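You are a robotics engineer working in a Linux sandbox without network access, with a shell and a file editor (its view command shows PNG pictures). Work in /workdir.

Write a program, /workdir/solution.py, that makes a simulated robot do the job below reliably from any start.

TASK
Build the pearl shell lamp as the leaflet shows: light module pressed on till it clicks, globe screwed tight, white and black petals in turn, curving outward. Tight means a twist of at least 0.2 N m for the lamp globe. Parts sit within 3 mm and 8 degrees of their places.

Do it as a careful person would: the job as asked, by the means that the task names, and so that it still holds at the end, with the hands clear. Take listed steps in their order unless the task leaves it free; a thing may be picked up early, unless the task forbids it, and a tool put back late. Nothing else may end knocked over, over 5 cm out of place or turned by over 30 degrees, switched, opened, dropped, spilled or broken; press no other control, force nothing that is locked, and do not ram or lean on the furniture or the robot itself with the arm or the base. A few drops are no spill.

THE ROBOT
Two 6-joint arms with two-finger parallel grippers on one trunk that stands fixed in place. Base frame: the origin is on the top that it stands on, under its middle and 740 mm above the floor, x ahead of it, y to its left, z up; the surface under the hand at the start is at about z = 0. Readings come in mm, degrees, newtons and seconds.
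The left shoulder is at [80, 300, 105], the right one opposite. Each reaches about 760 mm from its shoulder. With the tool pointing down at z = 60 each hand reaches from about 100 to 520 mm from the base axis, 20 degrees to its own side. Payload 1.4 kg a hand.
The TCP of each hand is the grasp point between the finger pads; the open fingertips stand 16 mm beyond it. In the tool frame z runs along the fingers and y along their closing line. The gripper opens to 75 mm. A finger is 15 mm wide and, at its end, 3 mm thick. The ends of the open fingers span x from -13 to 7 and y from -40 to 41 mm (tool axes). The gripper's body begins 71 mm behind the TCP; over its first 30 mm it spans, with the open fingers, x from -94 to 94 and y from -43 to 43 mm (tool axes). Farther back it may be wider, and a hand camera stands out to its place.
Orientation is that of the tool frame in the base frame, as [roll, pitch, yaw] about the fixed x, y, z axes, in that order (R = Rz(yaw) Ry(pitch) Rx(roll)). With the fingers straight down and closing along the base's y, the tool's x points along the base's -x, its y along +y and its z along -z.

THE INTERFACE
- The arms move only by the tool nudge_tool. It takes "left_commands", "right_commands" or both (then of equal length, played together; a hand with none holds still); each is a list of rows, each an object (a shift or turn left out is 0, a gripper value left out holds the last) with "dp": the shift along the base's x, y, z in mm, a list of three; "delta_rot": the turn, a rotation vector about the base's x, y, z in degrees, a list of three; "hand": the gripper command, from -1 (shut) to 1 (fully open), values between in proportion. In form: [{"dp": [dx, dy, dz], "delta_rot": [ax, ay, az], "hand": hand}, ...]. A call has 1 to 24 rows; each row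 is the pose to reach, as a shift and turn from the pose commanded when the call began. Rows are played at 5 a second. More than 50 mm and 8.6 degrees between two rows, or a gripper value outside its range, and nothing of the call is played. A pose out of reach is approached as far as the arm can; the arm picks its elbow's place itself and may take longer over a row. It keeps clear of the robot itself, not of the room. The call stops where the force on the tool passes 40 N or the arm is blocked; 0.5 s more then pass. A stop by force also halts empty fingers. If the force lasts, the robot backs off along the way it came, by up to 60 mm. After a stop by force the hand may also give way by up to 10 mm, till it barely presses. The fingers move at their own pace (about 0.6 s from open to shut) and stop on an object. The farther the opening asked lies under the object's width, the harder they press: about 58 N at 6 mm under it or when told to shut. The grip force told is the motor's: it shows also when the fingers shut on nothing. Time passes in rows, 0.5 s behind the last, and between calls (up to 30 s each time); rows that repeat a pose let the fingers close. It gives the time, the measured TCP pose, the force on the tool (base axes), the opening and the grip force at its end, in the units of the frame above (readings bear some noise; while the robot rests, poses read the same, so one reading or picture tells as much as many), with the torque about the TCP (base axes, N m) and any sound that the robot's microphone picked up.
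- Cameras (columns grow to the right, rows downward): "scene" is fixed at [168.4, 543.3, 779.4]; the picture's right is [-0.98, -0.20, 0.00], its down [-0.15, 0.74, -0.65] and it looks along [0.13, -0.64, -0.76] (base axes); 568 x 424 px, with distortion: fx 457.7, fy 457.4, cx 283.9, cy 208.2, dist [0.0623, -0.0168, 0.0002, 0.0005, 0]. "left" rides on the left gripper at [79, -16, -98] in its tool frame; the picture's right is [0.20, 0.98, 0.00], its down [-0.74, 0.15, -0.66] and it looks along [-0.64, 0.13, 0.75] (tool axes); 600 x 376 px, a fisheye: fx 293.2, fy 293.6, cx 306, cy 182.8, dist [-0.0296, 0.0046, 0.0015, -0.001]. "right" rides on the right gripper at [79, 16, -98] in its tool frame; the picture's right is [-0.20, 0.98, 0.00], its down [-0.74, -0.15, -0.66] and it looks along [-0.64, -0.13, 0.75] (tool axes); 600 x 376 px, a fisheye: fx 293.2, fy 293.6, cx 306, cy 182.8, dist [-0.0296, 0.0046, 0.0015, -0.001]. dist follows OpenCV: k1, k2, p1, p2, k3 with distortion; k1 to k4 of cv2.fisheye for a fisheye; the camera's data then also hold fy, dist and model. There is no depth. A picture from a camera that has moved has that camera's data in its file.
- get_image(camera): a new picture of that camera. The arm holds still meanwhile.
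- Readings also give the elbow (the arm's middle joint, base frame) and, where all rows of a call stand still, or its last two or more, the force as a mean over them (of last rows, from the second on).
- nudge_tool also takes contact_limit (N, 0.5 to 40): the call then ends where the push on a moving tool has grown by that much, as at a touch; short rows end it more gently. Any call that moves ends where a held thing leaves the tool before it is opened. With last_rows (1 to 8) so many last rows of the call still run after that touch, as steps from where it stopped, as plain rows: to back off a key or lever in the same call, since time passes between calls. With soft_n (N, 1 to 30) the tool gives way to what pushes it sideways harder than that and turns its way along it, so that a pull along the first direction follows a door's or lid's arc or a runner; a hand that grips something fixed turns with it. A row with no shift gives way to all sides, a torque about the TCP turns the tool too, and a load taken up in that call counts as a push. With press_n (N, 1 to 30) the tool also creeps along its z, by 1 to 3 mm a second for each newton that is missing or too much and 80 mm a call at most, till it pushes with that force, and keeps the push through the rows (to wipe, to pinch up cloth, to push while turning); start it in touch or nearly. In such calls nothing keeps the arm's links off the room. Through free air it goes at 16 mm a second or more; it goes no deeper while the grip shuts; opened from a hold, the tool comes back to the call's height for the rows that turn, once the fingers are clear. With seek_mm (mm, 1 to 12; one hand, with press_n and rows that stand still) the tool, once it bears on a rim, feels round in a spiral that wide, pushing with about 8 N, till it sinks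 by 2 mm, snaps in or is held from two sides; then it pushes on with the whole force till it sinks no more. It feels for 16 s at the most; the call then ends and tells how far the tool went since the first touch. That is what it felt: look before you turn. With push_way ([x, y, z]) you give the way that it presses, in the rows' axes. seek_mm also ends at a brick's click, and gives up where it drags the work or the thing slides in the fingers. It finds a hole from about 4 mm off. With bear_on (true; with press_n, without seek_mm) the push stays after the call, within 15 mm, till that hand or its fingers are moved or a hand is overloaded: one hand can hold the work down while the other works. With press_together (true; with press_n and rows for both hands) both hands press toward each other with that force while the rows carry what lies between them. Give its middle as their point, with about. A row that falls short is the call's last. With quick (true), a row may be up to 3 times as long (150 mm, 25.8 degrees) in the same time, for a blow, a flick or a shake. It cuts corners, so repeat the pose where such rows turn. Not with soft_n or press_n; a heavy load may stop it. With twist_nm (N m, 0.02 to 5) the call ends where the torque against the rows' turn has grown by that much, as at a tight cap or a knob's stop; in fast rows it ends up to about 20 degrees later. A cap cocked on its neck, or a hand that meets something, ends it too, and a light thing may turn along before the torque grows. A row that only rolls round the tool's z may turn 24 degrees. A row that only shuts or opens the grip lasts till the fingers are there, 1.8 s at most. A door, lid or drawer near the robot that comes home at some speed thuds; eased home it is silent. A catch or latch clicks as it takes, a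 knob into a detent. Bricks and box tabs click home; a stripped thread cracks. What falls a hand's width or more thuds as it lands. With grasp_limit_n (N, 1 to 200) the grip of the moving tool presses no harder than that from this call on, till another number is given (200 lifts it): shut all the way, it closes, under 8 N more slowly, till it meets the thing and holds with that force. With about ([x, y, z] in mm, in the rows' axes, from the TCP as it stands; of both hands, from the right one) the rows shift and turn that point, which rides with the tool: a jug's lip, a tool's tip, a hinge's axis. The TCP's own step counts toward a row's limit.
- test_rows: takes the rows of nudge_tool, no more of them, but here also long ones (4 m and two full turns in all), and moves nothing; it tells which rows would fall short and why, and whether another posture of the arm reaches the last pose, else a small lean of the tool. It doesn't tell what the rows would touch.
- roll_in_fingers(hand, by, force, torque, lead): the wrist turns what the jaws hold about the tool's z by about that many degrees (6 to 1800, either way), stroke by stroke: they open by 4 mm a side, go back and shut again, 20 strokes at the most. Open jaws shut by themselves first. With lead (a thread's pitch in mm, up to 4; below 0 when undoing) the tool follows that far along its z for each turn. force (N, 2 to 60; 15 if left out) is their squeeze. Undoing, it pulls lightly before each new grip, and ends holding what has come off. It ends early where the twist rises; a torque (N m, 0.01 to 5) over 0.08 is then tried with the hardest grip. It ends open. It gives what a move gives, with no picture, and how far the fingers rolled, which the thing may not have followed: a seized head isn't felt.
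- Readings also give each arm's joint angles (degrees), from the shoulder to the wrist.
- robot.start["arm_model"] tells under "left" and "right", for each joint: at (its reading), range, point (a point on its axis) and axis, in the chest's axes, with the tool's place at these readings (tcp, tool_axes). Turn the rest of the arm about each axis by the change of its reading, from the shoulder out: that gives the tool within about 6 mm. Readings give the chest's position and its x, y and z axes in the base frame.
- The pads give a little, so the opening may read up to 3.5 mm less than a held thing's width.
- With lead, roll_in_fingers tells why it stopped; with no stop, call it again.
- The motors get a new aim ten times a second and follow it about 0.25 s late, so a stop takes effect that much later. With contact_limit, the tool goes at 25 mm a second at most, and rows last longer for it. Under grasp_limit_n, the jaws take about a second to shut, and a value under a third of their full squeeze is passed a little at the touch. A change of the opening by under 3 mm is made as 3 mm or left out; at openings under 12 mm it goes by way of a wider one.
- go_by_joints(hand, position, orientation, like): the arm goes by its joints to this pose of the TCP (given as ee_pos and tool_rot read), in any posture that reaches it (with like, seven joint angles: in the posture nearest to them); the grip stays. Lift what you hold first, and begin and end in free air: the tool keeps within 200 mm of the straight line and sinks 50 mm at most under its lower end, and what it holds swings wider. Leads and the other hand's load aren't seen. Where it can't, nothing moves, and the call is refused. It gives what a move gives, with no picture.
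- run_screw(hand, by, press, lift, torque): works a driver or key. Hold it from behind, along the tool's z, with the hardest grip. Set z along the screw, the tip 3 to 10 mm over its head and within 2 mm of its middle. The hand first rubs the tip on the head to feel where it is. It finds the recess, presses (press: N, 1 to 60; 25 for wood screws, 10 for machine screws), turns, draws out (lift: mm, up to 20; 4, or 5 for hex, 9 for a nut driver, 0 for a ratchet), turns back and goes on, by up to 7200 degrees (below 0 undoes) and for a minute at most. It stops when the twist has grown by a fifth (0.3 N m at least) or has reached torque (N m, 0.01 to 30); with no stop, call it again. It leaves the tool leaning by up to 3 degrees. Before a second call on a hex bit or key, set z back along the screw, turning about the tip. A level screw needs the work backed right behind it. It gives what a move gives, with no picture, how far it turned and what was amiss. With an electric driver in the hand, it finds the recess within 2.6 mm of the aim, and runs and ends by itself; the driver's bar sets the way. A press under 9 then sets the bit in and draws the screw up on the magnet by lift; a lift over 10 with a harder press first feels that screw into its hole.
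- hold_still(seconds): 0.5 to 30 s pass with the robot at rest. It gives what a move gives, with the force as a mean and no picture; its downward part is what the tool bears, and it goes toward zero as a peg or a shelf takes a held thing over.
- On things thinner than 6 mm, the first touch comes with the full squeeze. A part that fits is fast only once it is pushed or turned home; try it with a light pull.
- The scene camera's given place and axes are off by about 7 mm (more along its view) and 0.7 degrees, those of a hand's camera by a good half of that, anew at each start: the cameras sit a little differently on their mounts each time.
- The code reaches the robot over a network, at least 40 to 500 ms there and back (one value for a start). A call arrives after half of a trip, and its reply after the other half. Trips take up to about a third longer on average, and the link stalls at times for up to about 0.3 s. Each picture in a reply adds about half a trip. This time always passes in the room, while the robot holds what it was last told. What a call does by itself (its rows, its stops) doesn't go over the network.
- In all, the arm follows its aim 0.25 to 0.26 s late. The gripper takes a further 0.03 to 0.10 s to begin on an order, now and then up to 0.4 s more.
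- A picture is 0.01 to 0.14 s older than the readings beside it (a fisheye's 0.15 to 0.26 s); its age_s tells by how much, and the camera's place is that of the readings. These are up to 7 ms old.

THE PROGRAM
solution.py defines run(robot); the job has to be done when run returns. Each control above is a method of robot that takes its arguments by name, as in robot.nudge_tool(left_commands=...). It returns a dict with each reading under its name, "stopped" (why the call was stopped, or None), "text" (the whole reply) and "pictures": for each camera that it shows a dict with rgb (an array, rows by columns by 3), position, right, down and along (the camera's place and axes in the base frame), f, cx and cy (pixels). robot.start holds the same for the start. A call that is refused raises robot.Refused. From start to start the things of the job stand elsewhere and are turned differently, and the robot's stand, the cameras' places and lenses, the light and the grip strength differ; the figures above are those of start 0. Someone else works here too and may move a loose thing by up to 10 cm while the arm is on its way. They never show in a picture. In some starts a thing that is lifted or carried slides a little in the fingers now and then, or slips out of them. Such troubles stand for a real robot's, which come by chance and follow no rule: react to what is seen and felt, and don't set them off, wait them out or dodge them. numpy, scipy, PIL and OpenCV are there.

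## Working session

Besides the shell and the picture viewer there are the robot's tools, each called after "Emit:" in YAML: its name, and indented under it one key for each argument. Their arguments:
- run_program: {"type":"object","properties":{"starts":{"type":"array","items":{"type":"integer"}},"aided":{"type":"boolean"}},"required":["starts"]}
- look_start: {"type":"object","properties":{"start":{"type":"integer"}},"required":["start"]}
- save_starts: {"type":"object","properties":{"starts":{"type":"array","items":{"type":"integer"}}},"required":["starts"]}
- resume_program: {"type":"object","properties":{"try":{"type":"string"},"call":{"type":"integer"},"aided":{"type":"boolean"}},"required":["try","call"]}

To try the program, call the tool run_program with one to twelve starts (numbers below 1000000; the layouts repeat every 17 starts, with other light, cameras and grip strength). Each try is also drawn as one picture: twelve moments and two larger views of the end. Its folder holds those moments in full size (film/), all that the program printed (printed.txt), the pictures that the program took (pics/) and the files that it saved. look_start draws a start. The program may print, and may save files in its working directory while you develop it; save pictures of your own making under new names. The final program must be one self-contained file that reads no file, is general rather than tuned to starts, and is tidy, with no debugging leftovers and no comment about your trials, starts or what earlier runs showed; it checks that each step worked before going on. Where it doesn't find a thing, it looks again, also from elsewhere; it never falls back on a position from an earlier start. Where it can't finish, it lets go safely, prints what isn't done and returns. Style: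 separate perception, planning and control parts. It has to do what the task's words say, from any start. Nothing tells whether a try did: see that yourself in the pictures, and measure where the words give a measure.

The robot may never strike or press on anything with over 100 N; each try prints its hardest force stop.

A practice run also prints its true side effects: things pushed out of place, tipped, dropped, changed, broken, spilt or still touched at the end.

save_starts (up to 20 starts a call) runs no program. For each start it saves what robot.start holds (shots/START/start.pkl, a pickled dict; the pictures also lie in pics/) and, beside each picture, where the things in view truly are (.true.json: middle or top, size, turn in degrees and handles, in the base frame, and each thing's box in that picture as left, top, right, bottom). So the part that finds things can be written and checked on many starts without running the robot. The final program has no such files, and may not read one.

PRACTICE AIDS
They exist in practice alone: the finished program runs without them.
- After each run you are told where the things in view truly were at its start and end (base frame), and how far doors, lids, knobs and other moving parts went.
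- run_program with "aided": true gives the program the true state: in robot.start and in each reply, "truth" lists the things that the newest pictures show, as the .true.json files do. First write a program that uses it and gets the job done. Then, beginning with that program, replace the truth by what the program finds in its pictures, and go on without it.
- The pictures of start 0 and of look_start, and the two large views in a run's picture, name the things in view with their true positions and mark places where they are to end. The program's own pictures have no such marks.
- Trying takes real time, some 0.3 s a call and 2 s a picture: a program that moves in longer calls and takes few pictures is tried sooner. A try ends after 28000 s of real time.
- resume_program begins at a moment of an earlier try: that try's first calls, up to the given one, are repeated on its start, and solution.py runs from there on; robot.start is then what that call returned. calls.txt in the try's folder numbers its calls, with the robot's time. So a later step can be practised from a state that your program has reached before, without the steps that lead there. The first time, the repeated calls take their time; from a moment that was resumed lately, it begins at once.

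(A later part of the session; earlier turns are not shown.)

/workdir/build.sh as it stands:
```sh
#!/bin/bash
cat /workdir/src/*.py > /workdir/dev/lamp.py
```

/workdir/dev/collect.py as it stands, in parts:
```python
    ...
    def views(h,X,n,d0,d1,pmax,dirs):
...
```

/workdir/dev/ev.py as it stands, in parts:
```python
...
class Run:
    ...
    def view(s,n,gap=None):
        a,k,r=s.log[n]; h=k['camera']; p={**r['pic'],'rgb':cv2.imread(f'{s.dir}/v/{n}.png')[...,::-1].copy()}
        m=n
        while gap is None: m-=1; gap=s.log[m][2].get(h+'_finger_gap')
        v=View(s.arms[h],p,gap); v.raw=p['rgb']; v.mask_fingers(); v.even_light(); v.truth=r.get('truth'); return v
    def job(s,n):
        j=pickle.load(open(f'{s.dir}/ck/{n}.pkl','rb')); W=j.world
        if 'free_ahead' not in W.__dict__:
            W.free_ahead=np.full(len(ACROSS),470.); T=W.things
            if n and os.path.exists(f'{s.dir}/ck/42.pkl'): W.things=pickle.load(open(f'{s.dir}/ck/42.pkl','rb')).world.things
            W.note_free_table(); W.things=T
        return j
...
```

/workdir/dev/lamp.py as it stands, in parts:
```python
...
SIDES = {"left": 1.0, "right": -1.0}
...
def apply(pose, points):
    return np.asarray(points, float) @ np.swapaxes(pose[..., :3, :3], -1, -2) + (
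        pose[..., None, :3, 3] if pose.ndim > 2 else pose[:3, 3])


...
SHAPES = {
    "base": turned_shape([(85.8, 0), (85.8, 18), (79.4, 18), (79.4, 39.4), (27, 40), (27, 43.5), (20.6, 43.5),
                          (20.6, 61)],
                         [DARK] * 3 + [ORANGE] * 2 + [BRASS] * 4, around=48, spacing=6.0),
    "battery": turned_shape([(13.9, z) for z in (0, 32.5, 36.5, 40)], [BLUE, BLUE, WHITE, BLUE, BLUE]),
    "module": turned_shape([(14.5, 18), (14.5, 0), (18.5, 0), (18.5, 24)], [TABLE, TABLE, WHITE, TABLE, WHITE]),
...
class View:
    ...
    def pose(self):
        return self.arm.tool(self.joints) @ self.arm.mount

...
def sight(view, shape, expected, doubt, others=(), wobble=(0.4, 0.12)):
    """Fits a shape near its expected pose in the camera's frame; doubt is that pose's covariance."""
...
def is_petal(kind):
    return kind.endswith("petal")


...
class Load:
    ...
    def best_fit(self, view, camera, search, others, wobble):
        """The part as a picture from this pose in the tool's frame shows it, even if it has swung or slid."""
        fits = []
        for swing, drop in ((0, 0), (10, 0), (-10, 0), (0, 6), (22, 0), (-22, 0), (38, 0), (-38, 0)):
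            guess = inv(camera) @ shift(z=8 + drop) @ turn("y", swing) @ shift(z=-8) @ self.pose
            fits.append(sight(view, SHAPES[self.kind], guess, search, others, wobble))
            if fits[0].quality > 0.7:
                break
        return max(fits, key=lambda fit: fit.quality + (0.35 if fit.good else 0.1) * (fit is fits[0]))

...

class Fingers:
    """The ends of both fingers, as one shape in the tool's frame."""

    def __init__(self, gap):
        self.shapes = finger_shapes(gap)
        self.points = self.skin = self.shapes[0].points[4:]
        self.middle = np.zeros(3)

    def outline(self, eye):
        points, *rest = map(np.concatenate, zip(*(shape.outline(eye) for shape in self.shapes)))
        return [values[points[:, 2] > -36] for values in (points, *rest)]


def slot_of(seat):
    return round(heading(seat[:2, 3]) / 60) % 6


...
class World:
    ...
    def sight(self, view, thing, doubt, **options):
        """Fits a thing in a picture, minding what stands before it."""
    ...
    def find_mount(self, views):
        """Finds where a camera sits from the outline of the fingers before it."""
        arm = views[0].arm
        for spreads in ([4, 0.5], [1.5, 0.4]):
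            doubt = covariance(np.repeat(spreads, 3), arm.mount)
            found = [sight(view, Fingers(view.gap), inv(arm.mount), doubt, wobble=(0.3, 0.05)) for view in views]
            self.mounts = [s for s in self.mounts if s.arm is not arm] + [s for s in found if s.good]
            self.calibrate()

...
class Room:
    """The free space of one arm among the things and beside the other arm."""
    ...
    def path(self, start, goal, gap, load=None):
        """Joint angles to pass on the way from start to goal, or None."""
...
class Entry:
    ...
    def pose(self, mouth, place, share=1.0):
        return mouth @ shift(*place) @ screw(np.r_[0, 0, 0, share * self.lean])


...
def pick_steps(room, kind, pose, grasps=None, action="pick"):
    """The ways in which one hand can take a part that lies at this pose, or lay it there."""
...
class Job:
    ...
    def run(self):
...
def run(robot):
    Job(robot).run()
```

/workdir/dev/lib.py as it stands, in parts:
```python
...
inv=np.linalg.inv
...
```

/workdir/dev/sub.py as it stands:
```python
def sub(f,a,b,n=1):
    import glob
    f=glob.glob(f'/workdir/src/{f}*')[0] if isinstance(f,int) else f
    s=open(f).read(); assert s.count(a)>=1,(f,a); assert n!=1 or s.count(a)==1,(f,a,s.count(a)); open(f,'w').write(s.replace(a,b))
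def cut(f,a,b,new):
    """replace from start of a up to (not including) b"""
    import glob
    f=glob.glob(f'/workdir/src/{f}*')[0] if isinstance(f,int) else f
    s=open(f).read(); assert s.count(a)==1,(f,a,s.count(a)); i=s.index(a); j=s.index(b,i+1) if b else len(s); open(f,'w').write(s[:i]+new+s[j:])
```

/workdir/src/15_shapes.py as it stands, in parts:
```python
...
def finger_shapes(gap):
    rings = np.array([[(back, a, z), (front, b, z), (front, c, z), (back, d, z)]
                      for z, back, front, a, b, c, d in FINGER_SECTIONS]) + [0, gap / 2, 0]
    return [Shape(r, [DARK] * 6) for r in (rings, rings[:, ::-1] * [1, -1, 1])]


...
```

Emit:
run_program:
  starts: [302,306,308]
  aided: true

```text
start 302: the program ran to its end; ended at 165 s after 89 calls; force stops 0; side effects: none; picture: runs/059_start302/film.png
truly, at the start (base frame, mm): lamp base middle [305.0, 54.0, 31.0], turned 174.0 degrees; lamp battery middle [284.0, 215.0, 20.0], turned 153.0 degrees; white shell petal middle [224.0, 383.0, 10.0], turned -22.0 degrees; white shell petal middle [424.0, 452.0, 10.0], turned -48.0 degrees; white shell petal middle [402.0, 309.0, 10.0], turned 171.0 degrees; black shell petal middle [461.0, -212.0, 10.0], turned 29.0 degrees; black shell petal middle [319.0, -314.0, 10.0], turned -163.0 degrees; black shell petal middle [317.0, -126.0, 10.0], turned -12.0 degrees; light module middle [199.0, -139.0, 12.0], turned 4.0 degrees; lamp globe middle [127.0, 92.0, 29.0], turned 127.0 degrees; leaflet middle [632.0, 174.0, 133.0], turned -86.0 degrees; polished half shell middle [670.0, -350.0, 6.0], turned -90.0 degrees; polished half shell middle [610.0, -500.0, 6.0], turned -20.0 degrees
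truly, at the end (base frame, mm): lamp base middle [305.0, 54.0, 31.0], turned 174.0 degrees; lamp battery middle [284.0, 215.0, 20.0], turned 153.0 degrees; white shell petal middle [206.0, 391.0, 10.0], turned -22.0 degrees; white shell petal middle [444.0, 429.0, 10.0], turned -49.0 degrees; white shell petal middle [432.0, 305.0, 10.0], turned 171.0 degrees; black shell petal middle [461.0, -212.0, 10.0], turned 29.0 degrees; black shell petal middle [319.0, -314.0, 10.0], turned -163.0 degrees; black shell petal middle [301.0, -112.0, 10.0], turned -13.0 degrees; light module middle [199.0, -139.0, 12.0], turned 4.0 degrees; lamp globe middle [127.0, 92.0, 29.0], turned 127.0 degrees; polished half shell middle [670.0, -350.0, 6.0], turned -90.0 degrees; leaflet middle [632.0, 174.0, 133.0], turned -86.0 degrees
0 troubles; [89 164s] stopped by harness | [89 164s] END cpu 20

start 306: the program ran to its end; ended at 191 s after 91 calls; force stops 0; side effects: none; picture: runs/059_start306/film.png
truly, at the start (base frame, mm): lamp base middle [367.0, -104.0, 31.0], turned 72.0 degrees; lamp battery middle [443.0, 154.0, 20.0], turned 60.0 degrees; white shell petal middle [363.0, 251.0, 10.0], turned -106.0 degrees; white shell petal middle [109.0, -126.0, 10.0], turned -64.0 degrees; white shell petal middle [218.0, -172.0, 10.0], turned 132.0 degrees; black shell petal middle [319.0, -391.0, 10.0], turned -175.0 degrees; black shell petal middle [340.0, -273.0, 16.0], turned 16.0 degrees; black shell petal middle [311.0, -527.0, 2.0], turned -172.0 degrees; light module middle [174.0, -485.0, 12.0], turned 45.0 degrees; lamp globe middle [180.0, -343.0, 29.0], turned 123.0 degrees; leaflet middle [657.0, -65.0, 133.0], turned -95.0 degrees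; polished half shell middle [670.0, -550.0, 6.0], turned -90.0 degrees
truly, at the end (base frame, mm): lamp base middle [367.0, -104.0, 31.0], turned 72.0 degrees; lamp battery middle [443.0, 154.0, 20.0], turned 60.0 degrees; white shell petal middle [368.0, 266.0, 10.0], turned -107.0 degrees; white shell petal middle [106.0, -120.0, 10.0], turned -64.0 degrees; white shell petal middle [203.0, -159.0, 10.0], turned 132.0 degrees; black shell petal middle [319.0, -391.0, 10.0], turned -175.0 degrees; black shell petal middle [343.0, -270.0, 15.0], turned 15.0 degrees; black shell petal middle [311.0, -527.0, 2.0], turned -172.0 degrees; light module middle [174.0, -485.0, 12.0], turned 45.0 degrees; lamp globe middle [180.0, -343.0, 29.0], turned 123.0 degrees; leaflet middle [657.0, -65.0, 133.0], turned -95.0 degrees; polished half shell middle [670.0, -550.0, 6.0], turned -90.0 degrees
0 troubles; [91 190s] stopped by harness | [91 190s] END cpu 16

start 308: the program ran to its end; ended at 185 s after 88 calls; force stops 0; side effects: none; picture: runs/059_start308/film.png
truly, at the start (base frame, mm): lamp base middle [170.0, -78.0, 31.0], turned 109.0 degrees; lamp battery middle [288.0, 86.0, 20.0], turned -152.0 degrees; white shell petal middle [157.0, 103.0, 10.0], turned -142.0 degrees; white shell petal middle [420.0, 133.0, 15.0], turned -103.0 degrees; white shell petal middle [431.0, 244.0, 10.0], turned -157.0 degrees; black shell petal middle [363.0, -466.0, 16.0], turned 180.0 degrees; black shell petal middle [213.0, -324.0, 10.0], turned 155.0 degrees; black shell petal middle [482.0, -205.0, 10.0], turned 71.0 degrees; light module middle [411.0, -174.0, 12.0], turned 37.0 degrees; lamp globe middle [341.0, -69.0, 29.0],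 turned 88.0 degrees; leaflet middle [597.0, 82.0, 133.0], turned -86.0 degrees; polished half shell middle [670.0, -450.0, 6.0], turned -90.0 degrees; polished half shell middle [610.0, -600.0, 6.0], turned -20.0 degrees
truly, at the end (base frame, mm): lamp base middle [170.0, -78.0, 31.0], turned 109.0 degrees; lamp battery middle [288.0, 86.0, 20.0], turned -152.0 degrees; white shell petal middle [173.0, 117.0, 10.0], turned -142.0 degrees; white shell petal middle [432.0, 156.0, 10.0], turned -113.0 degrees; white shell petal middle [442.0, 249.0, 10.0], turned -157.0 degrees; black shell petal middle [363.0, -466.0, 16.0], turned 180.0 degrees; black shell petal middle [213.0, -324.0, 10.0], turned 155.0 degrees; black shell petal middle [475.0, -230.0, 10.0], turned 71.0 degrees; light module middle [411.0, -174.0, 12.0], turned 37.0 degrees; lamp globe middle [341.0, -69.0, 29.0], turned 88.0 degrees; polished half shell middle [670.0, -450.0, 6.0], turned -90.0 degrees; leaflet middle [597.0, 82.0, 133.0], turned -86.0 degrees; polished half shell middle [610.0, -600.0, 6.0], turned -20.0 degrees
0 troubles; [88 184s] stopped by harness | [88 184s] END cpu 18
```

```bash
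cd /workdir; grep -h "DRAG\|TR\|Error" runs/058*/out.txt | cut -c1-220
```

```text
grep: runs/058*/out.txt: No such file or directory
```

```bash
cd /workdir && grep -h "DRAG\|TR\|Error" runs/059*/out.txt | cut -c1-200
```

```text
[54 102s] DRAG w up F 2 tilt 0 z -0.6 [-4.3, -1.4, 3.0] tip went 32 petal went 30 [402.0, 309.0, 10.0] [432.0, 305.0, 10.0] 171.0 171.0
[66 122s] DRAG w up F 4 tilt 0 z -0.7 [1.0, 0.7, 6.8] tip went 33 petal went 30 [424.0, 452.0, 10.0] [444.0, 429.0, 10.0] -48.0 -49.0
[77 142s] DRAG w up F 7 tilt 0 z 0.1 [-1.2, 0.5, 13.0] tip went 21 petal went 20 [224.0, 383.0, 10.0] [206.0, 391.0, 10.0] -22.0 -22.0
[89 164s] DRAG b up F 3 tilt 0 z 1.6 [2.0, -2.0, 15.7] tip went 21 petal went 18 [317.0, -126.0, 10.0] [301.0, -112.0, 10.0] -12.0 -13.0
[54 111s] DRAG w up F 2 tilt 0 z 0.7 [-2.6, -0.4, 7.7] tip went 29 petal went 16 [363.0, 251.0, 10.0] [368.0, 266.0, 10.0] -106.0 -107.0
[67 140s] DRAG w up F 4 tilt 0 z 1.9 [2.8, 2.4, 15.9] tip went 21 petal went 20 [218.0, -172.0, 10.0] [203.0, -159.0, 10.0] 132.0 132.0
[80 165s] DRAG w up F 7 tilt 0 z 1.8 [-1.3, -1.2, 15.4] tip went 14 petal went 7 [109.0, -126.0, 10.0] [106.0, -120.0, 10.0] -64.0 -64.0
[91 190s] DRAG b up F 3 tilt 0 z 1.1 [-4.8, 0.1, 8.8] tip went 33 petal went 4 [340.0, -273.0, 16.0] [343.0, -270.0, 15.0] 16.0 15.0
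[53 111s] DRAG w up F 2 tilt 0 z -0.4 [0.1, 0.1, 2.1] tip went 34 petal went 12 [431.0, 244.0, 10.0] [442.0, 249.0, 10.0] -157.0 -157.0
[64 134s] DRAG w up F 4 tilt 20 z 0.6 [-3.9, 3.3, 8.9] tip went 31 petal went 25 [420.0, 133.0, 15.0] [432.0, 156.0, 10.0] -103.0 -113.0
[76 157s] DRAG w up F 7 tilt 0 z 2.5 [0.1, -3.1, 21.7] tip went 21 petal went 21 [157.0, 103.0, 10.0] [173.0, 117.0, 10.0] -142.0 -142.0
[88 184s] DRAG b up F 3 tilt 0 z -0.8 [-6.8, -1.2, 1.9] tip went 29 petal went 26 [482.0, -205.0, 10.0] [475.0, -230.0, 10.0] 71.0 71.0
```

```bash
cd /workdir && cat > /tmp/e.py <<'E'
from sub import *
cut(25,"class Fingers:","def slot_of",'''class Ends:
    """Shapes at a pose in the tool's frame, of which only the outline beyond some depth along the tool counts."""

    def __init__(self, shapes, pose, depth):
        self.shapes, self.pose, self.depth = shapes, pose, depth
        self.points = self.skin = shapes[0].points[4:]
        self.middle = np.zeros(3)

    def outline(self, eye):
        points, *rest = map(np.concatenate, zip(*(shape.outline(eye) for shape in self.shapes)))
        return [values[apply(self.pose, points)[:, 2] > self.depth] for values in (points, *rest)]


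''')
sub(25,"""            found = [sight(view, Fingers(view.gap), inv(arm.mount), doubt, wobble=(0.3, 0.05)) for view in views]
""","""            found = [sight(view, fingers, inv(arm.mount), doubt, wobble=(0.3, 0.05)) for view in views]
""")
sub(25,"""        arm = views[0].arm
        for spreads""","""        arm, fingers = views[0].arm, Ends(finger_shapes(views[0].gap), np.eye(4), -36)
        for spreads""")
sub(25,'''even if it has swung or slid."""
        fits = []
''','''even if it has swung or slid.

        To its own hand's camera, the near end of the globe mirrors the gripper.
        """
        shape, fits = SHAPES[self.kind], []
        if self.kind == "globe" and not others:
            shape = Ends([shape], self.pose, 8)
''')
sub(25,"fits.append(sight(view, SHAPES[self.kind], guess,","fits.append(sight(view, shape, guess,")
E
dev/py /tmp/e.py; ./build.sh; grep -n "Fingers" src/*.py; cat dev/sub.py; cat > /tmp/a.py <<'E'
from ev import *
def one(run):
    R=Run(run); cks=sorted(int(f[:-4]) for f in os.listdir(R.dir+'/ck')); j=R.job(cks[1]); W=j.world; rooms=[Room(W,s,W.things) for s in SIDES]; o=[]
    t0=time.time()
    for t in W.things:
        if t.kind in('base','rack'): continue
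        S=[s for r in rooms for s in pick_steps(r,t.kind,t.pose)]; b=min(S,key=lambda s:s.cost,default=None)
        o.append(t.kind[:2]+('%.1f'%b.cost if b else '-')+('' if not b or not is_petal(t.kind) or b.grasp.width==15 else '/%d'%b.grasp.width)+('v' if is_petal(t.kind) and t.pose[2,1]<0 else ''))
    return int(run[-3:])%17,run[-3:],' '.join(o),'%.1f'%(time.time()-t0)
from multiprocessing import Pool
with Pool(2) as P:
    for l in sorted(P.map(one,[os.path.basename(d) for d in sorted(glob.glob('/workdir/runs/05[256]_*'))])): print(*l)
E
dev/py /tmp/a.py
```

```text
def sub(f,a,b,n=1):
    import glob
    f=glob.glob(f'/workdir/src/{f}*')[0] if isinstance(f,int) else f
    s=open(f).read(); assert s.count(a)>=1,(f,a); assert n!=1 or s.count(a)==1,(f,a,s.count(a)); open(f,'w').write(s.replace(a,b))
def cut(f,a,b,new):
    """replace from start of a up to (not including) b"""
    import glob
    f=glob.glob(f'/workdir/src/{f}*')[0] if isinstance(f,int) else f
    s=open(f).read(); assert s.count(a)==1,(f,a,s.count(a)); i=s.index(a); j=s.index(b,i+1) if b else len(s); open(f,'w').write(s[:i]+new+s[j:])
0 204 gl1.6 ba1.4 mo1.3 wh2.2 wh1.6 wh1.6 bl5.1 bl5.2v bl4.1 3.9
1 222 gl1.4 ba1.3 mo1.8 wh2.1 wh2.9 wh1.7 bl2.6 bl1.9 bl1.7 3.9
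2 155 gl1.5 ba1.3 mo1.4 wh7.2/41 wh1.8 wh1.8 bl1.9 bl2.7 bl6.1/41 3.8
2 206 gl1.5 ba1.3 mo1.3 wh7.4/41 wh1.9 wh1.8 bl1.8 bl2.7 bl6.1/41 3.5
3 224 gl1.4 ba1.3 mo2.4 wh1.8 wh1.6 wh1.9 bl2.1 bl1.6 bl1.7 5.0
4 225 gl1.9 ba1.3 mo1.4 wh2.0 wh2.2 wh-v bl2.6 bl6.3/41 bl10.0 3.3
5 226 gl1.6 ba1.3 mo1.3 wh1.7 wh1.5 wh2.1 bl1.6 bl1.7 bl2.6 5.2
6 159 gl1.5 ba1.7 mo1.4 wh1.7 wh1.6 wh2.5 bl2.6 bl16.5/41 bl2.4v 3.9
6 227 gl1.5 ba1.7 mo1.4 wh1.7 wh1.6 wh2.5 bl2.7 bl16.0/41 bl1.7v 3.7
7 211 gl2.1 ba2.2 mo1.3 wh1.9 wh1.9 wh2.8 bl11.3/28 bl2.7 bl1.8 3.7
8 161 gl1.5 ba3.5 mo1.4 wh1.4 wh4.5v wh2.6 bl1.7 bl2.3 bl3.0 3.2
8 212 gl1.5 ba3.5 mo1.3 wh1.4 wh4.5v wh2.6 bl1.6 bl2.1 bl3.0 3.1
9 230 gl1.4 ba1.3 mo1.9 wh1.9 wh2.3 wh22.0/41 bl2.3 bl1.6 bl5.4v 3.9
10 214 gl1.4 ba1.3 mo1.4 wh2.4 wh2.1 wh10.9 bl2.9 bl1.6 bl2.2 3.9
11 215 gl2.2 ba1.3 mo1.4 wh2.5 wh2.1 wh2.1 bl1.6 bl2.0 bl2.7v 4.7
11 232 gl2.2 ba1.3 mo1.4 wh2.5 wh2.3 wh7.2 bl1.9 bl1.6 bl2.0 5.1
12 165 gl1.4 ba1.3 mo1.4 wh1.6 wh2.5 wh2.5 bl1.7 bl2.4 bl2.1 5.9
12 233 gl1.4 ba1.3 mo1.4 wh1.6 wh2.4 wh2.5 bl1.7 bl2.4 bl2.3 6.2
13 166 gl1.4 ba1.3 mo1.3 wh1.6 wh1.7 wh19.4 bl1.9 bl1.8 bl2.0 3.4
13 234 gl1.4 ba1.3 mo1.3 wh1.5 wh1.7 wh18.6 bl2.3 bl1.7 bl1.8 3.5
14 167 gl1.9 ba1.3 mo1.4 wh2.4 wh1.7 wh1.5 bl1.9 bl2.6 bl17.1/41 4.0
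14 218 gl1.9 ba1.3 mo1.4 wh1.7 wh2.4 wh1.5 bl1.9 bl2.6 bl15.8/41 3.9
15 168 gl1.6 ba1.3 mo3.4 wh1.8 wh1.4 wh5.2 bl1.8 bl1.5 bl1.8 4.8
15 236 gl1.6 ba1.3 mo5.9 wh1.8 wh1.5 wh5.2 bl1.9 bl1.7 bl1.8 4.8
16 169 gl1.6 ba1.4 mo1.3 wh2.5 wh1.8 wh1.6 bl1.8 bl6.5/41 bl-v 3.2
16 220 gl1.6 ba1.4 mo1.3 wh2.5 wh1.7 wh1.7 bl1.8 bl6.6/41 bl3.1v 3.3
```

```bash
cd /workdir; ls; wc -l src/*.py; ls runs | tail -5; cat build.sh
```

```text
build.sh
dev
pics
runs
shots
solution.py
src
start0
versions
view
   142 src/10_geometry.py
   135 src/15_shapes.py
   383 src/20_vision.py
   457 src/25_world.py
   194 src/30_room.py
   514 src/35_routes.py
   292 src/40_control.py
   527 src/50_job.py
  2644 total
057_start308
057_start309
059_start302
059_start306
059_start308
#!/bin/bash
cat /workdir/src/*.py > /workdir/dev/lamp.py
```

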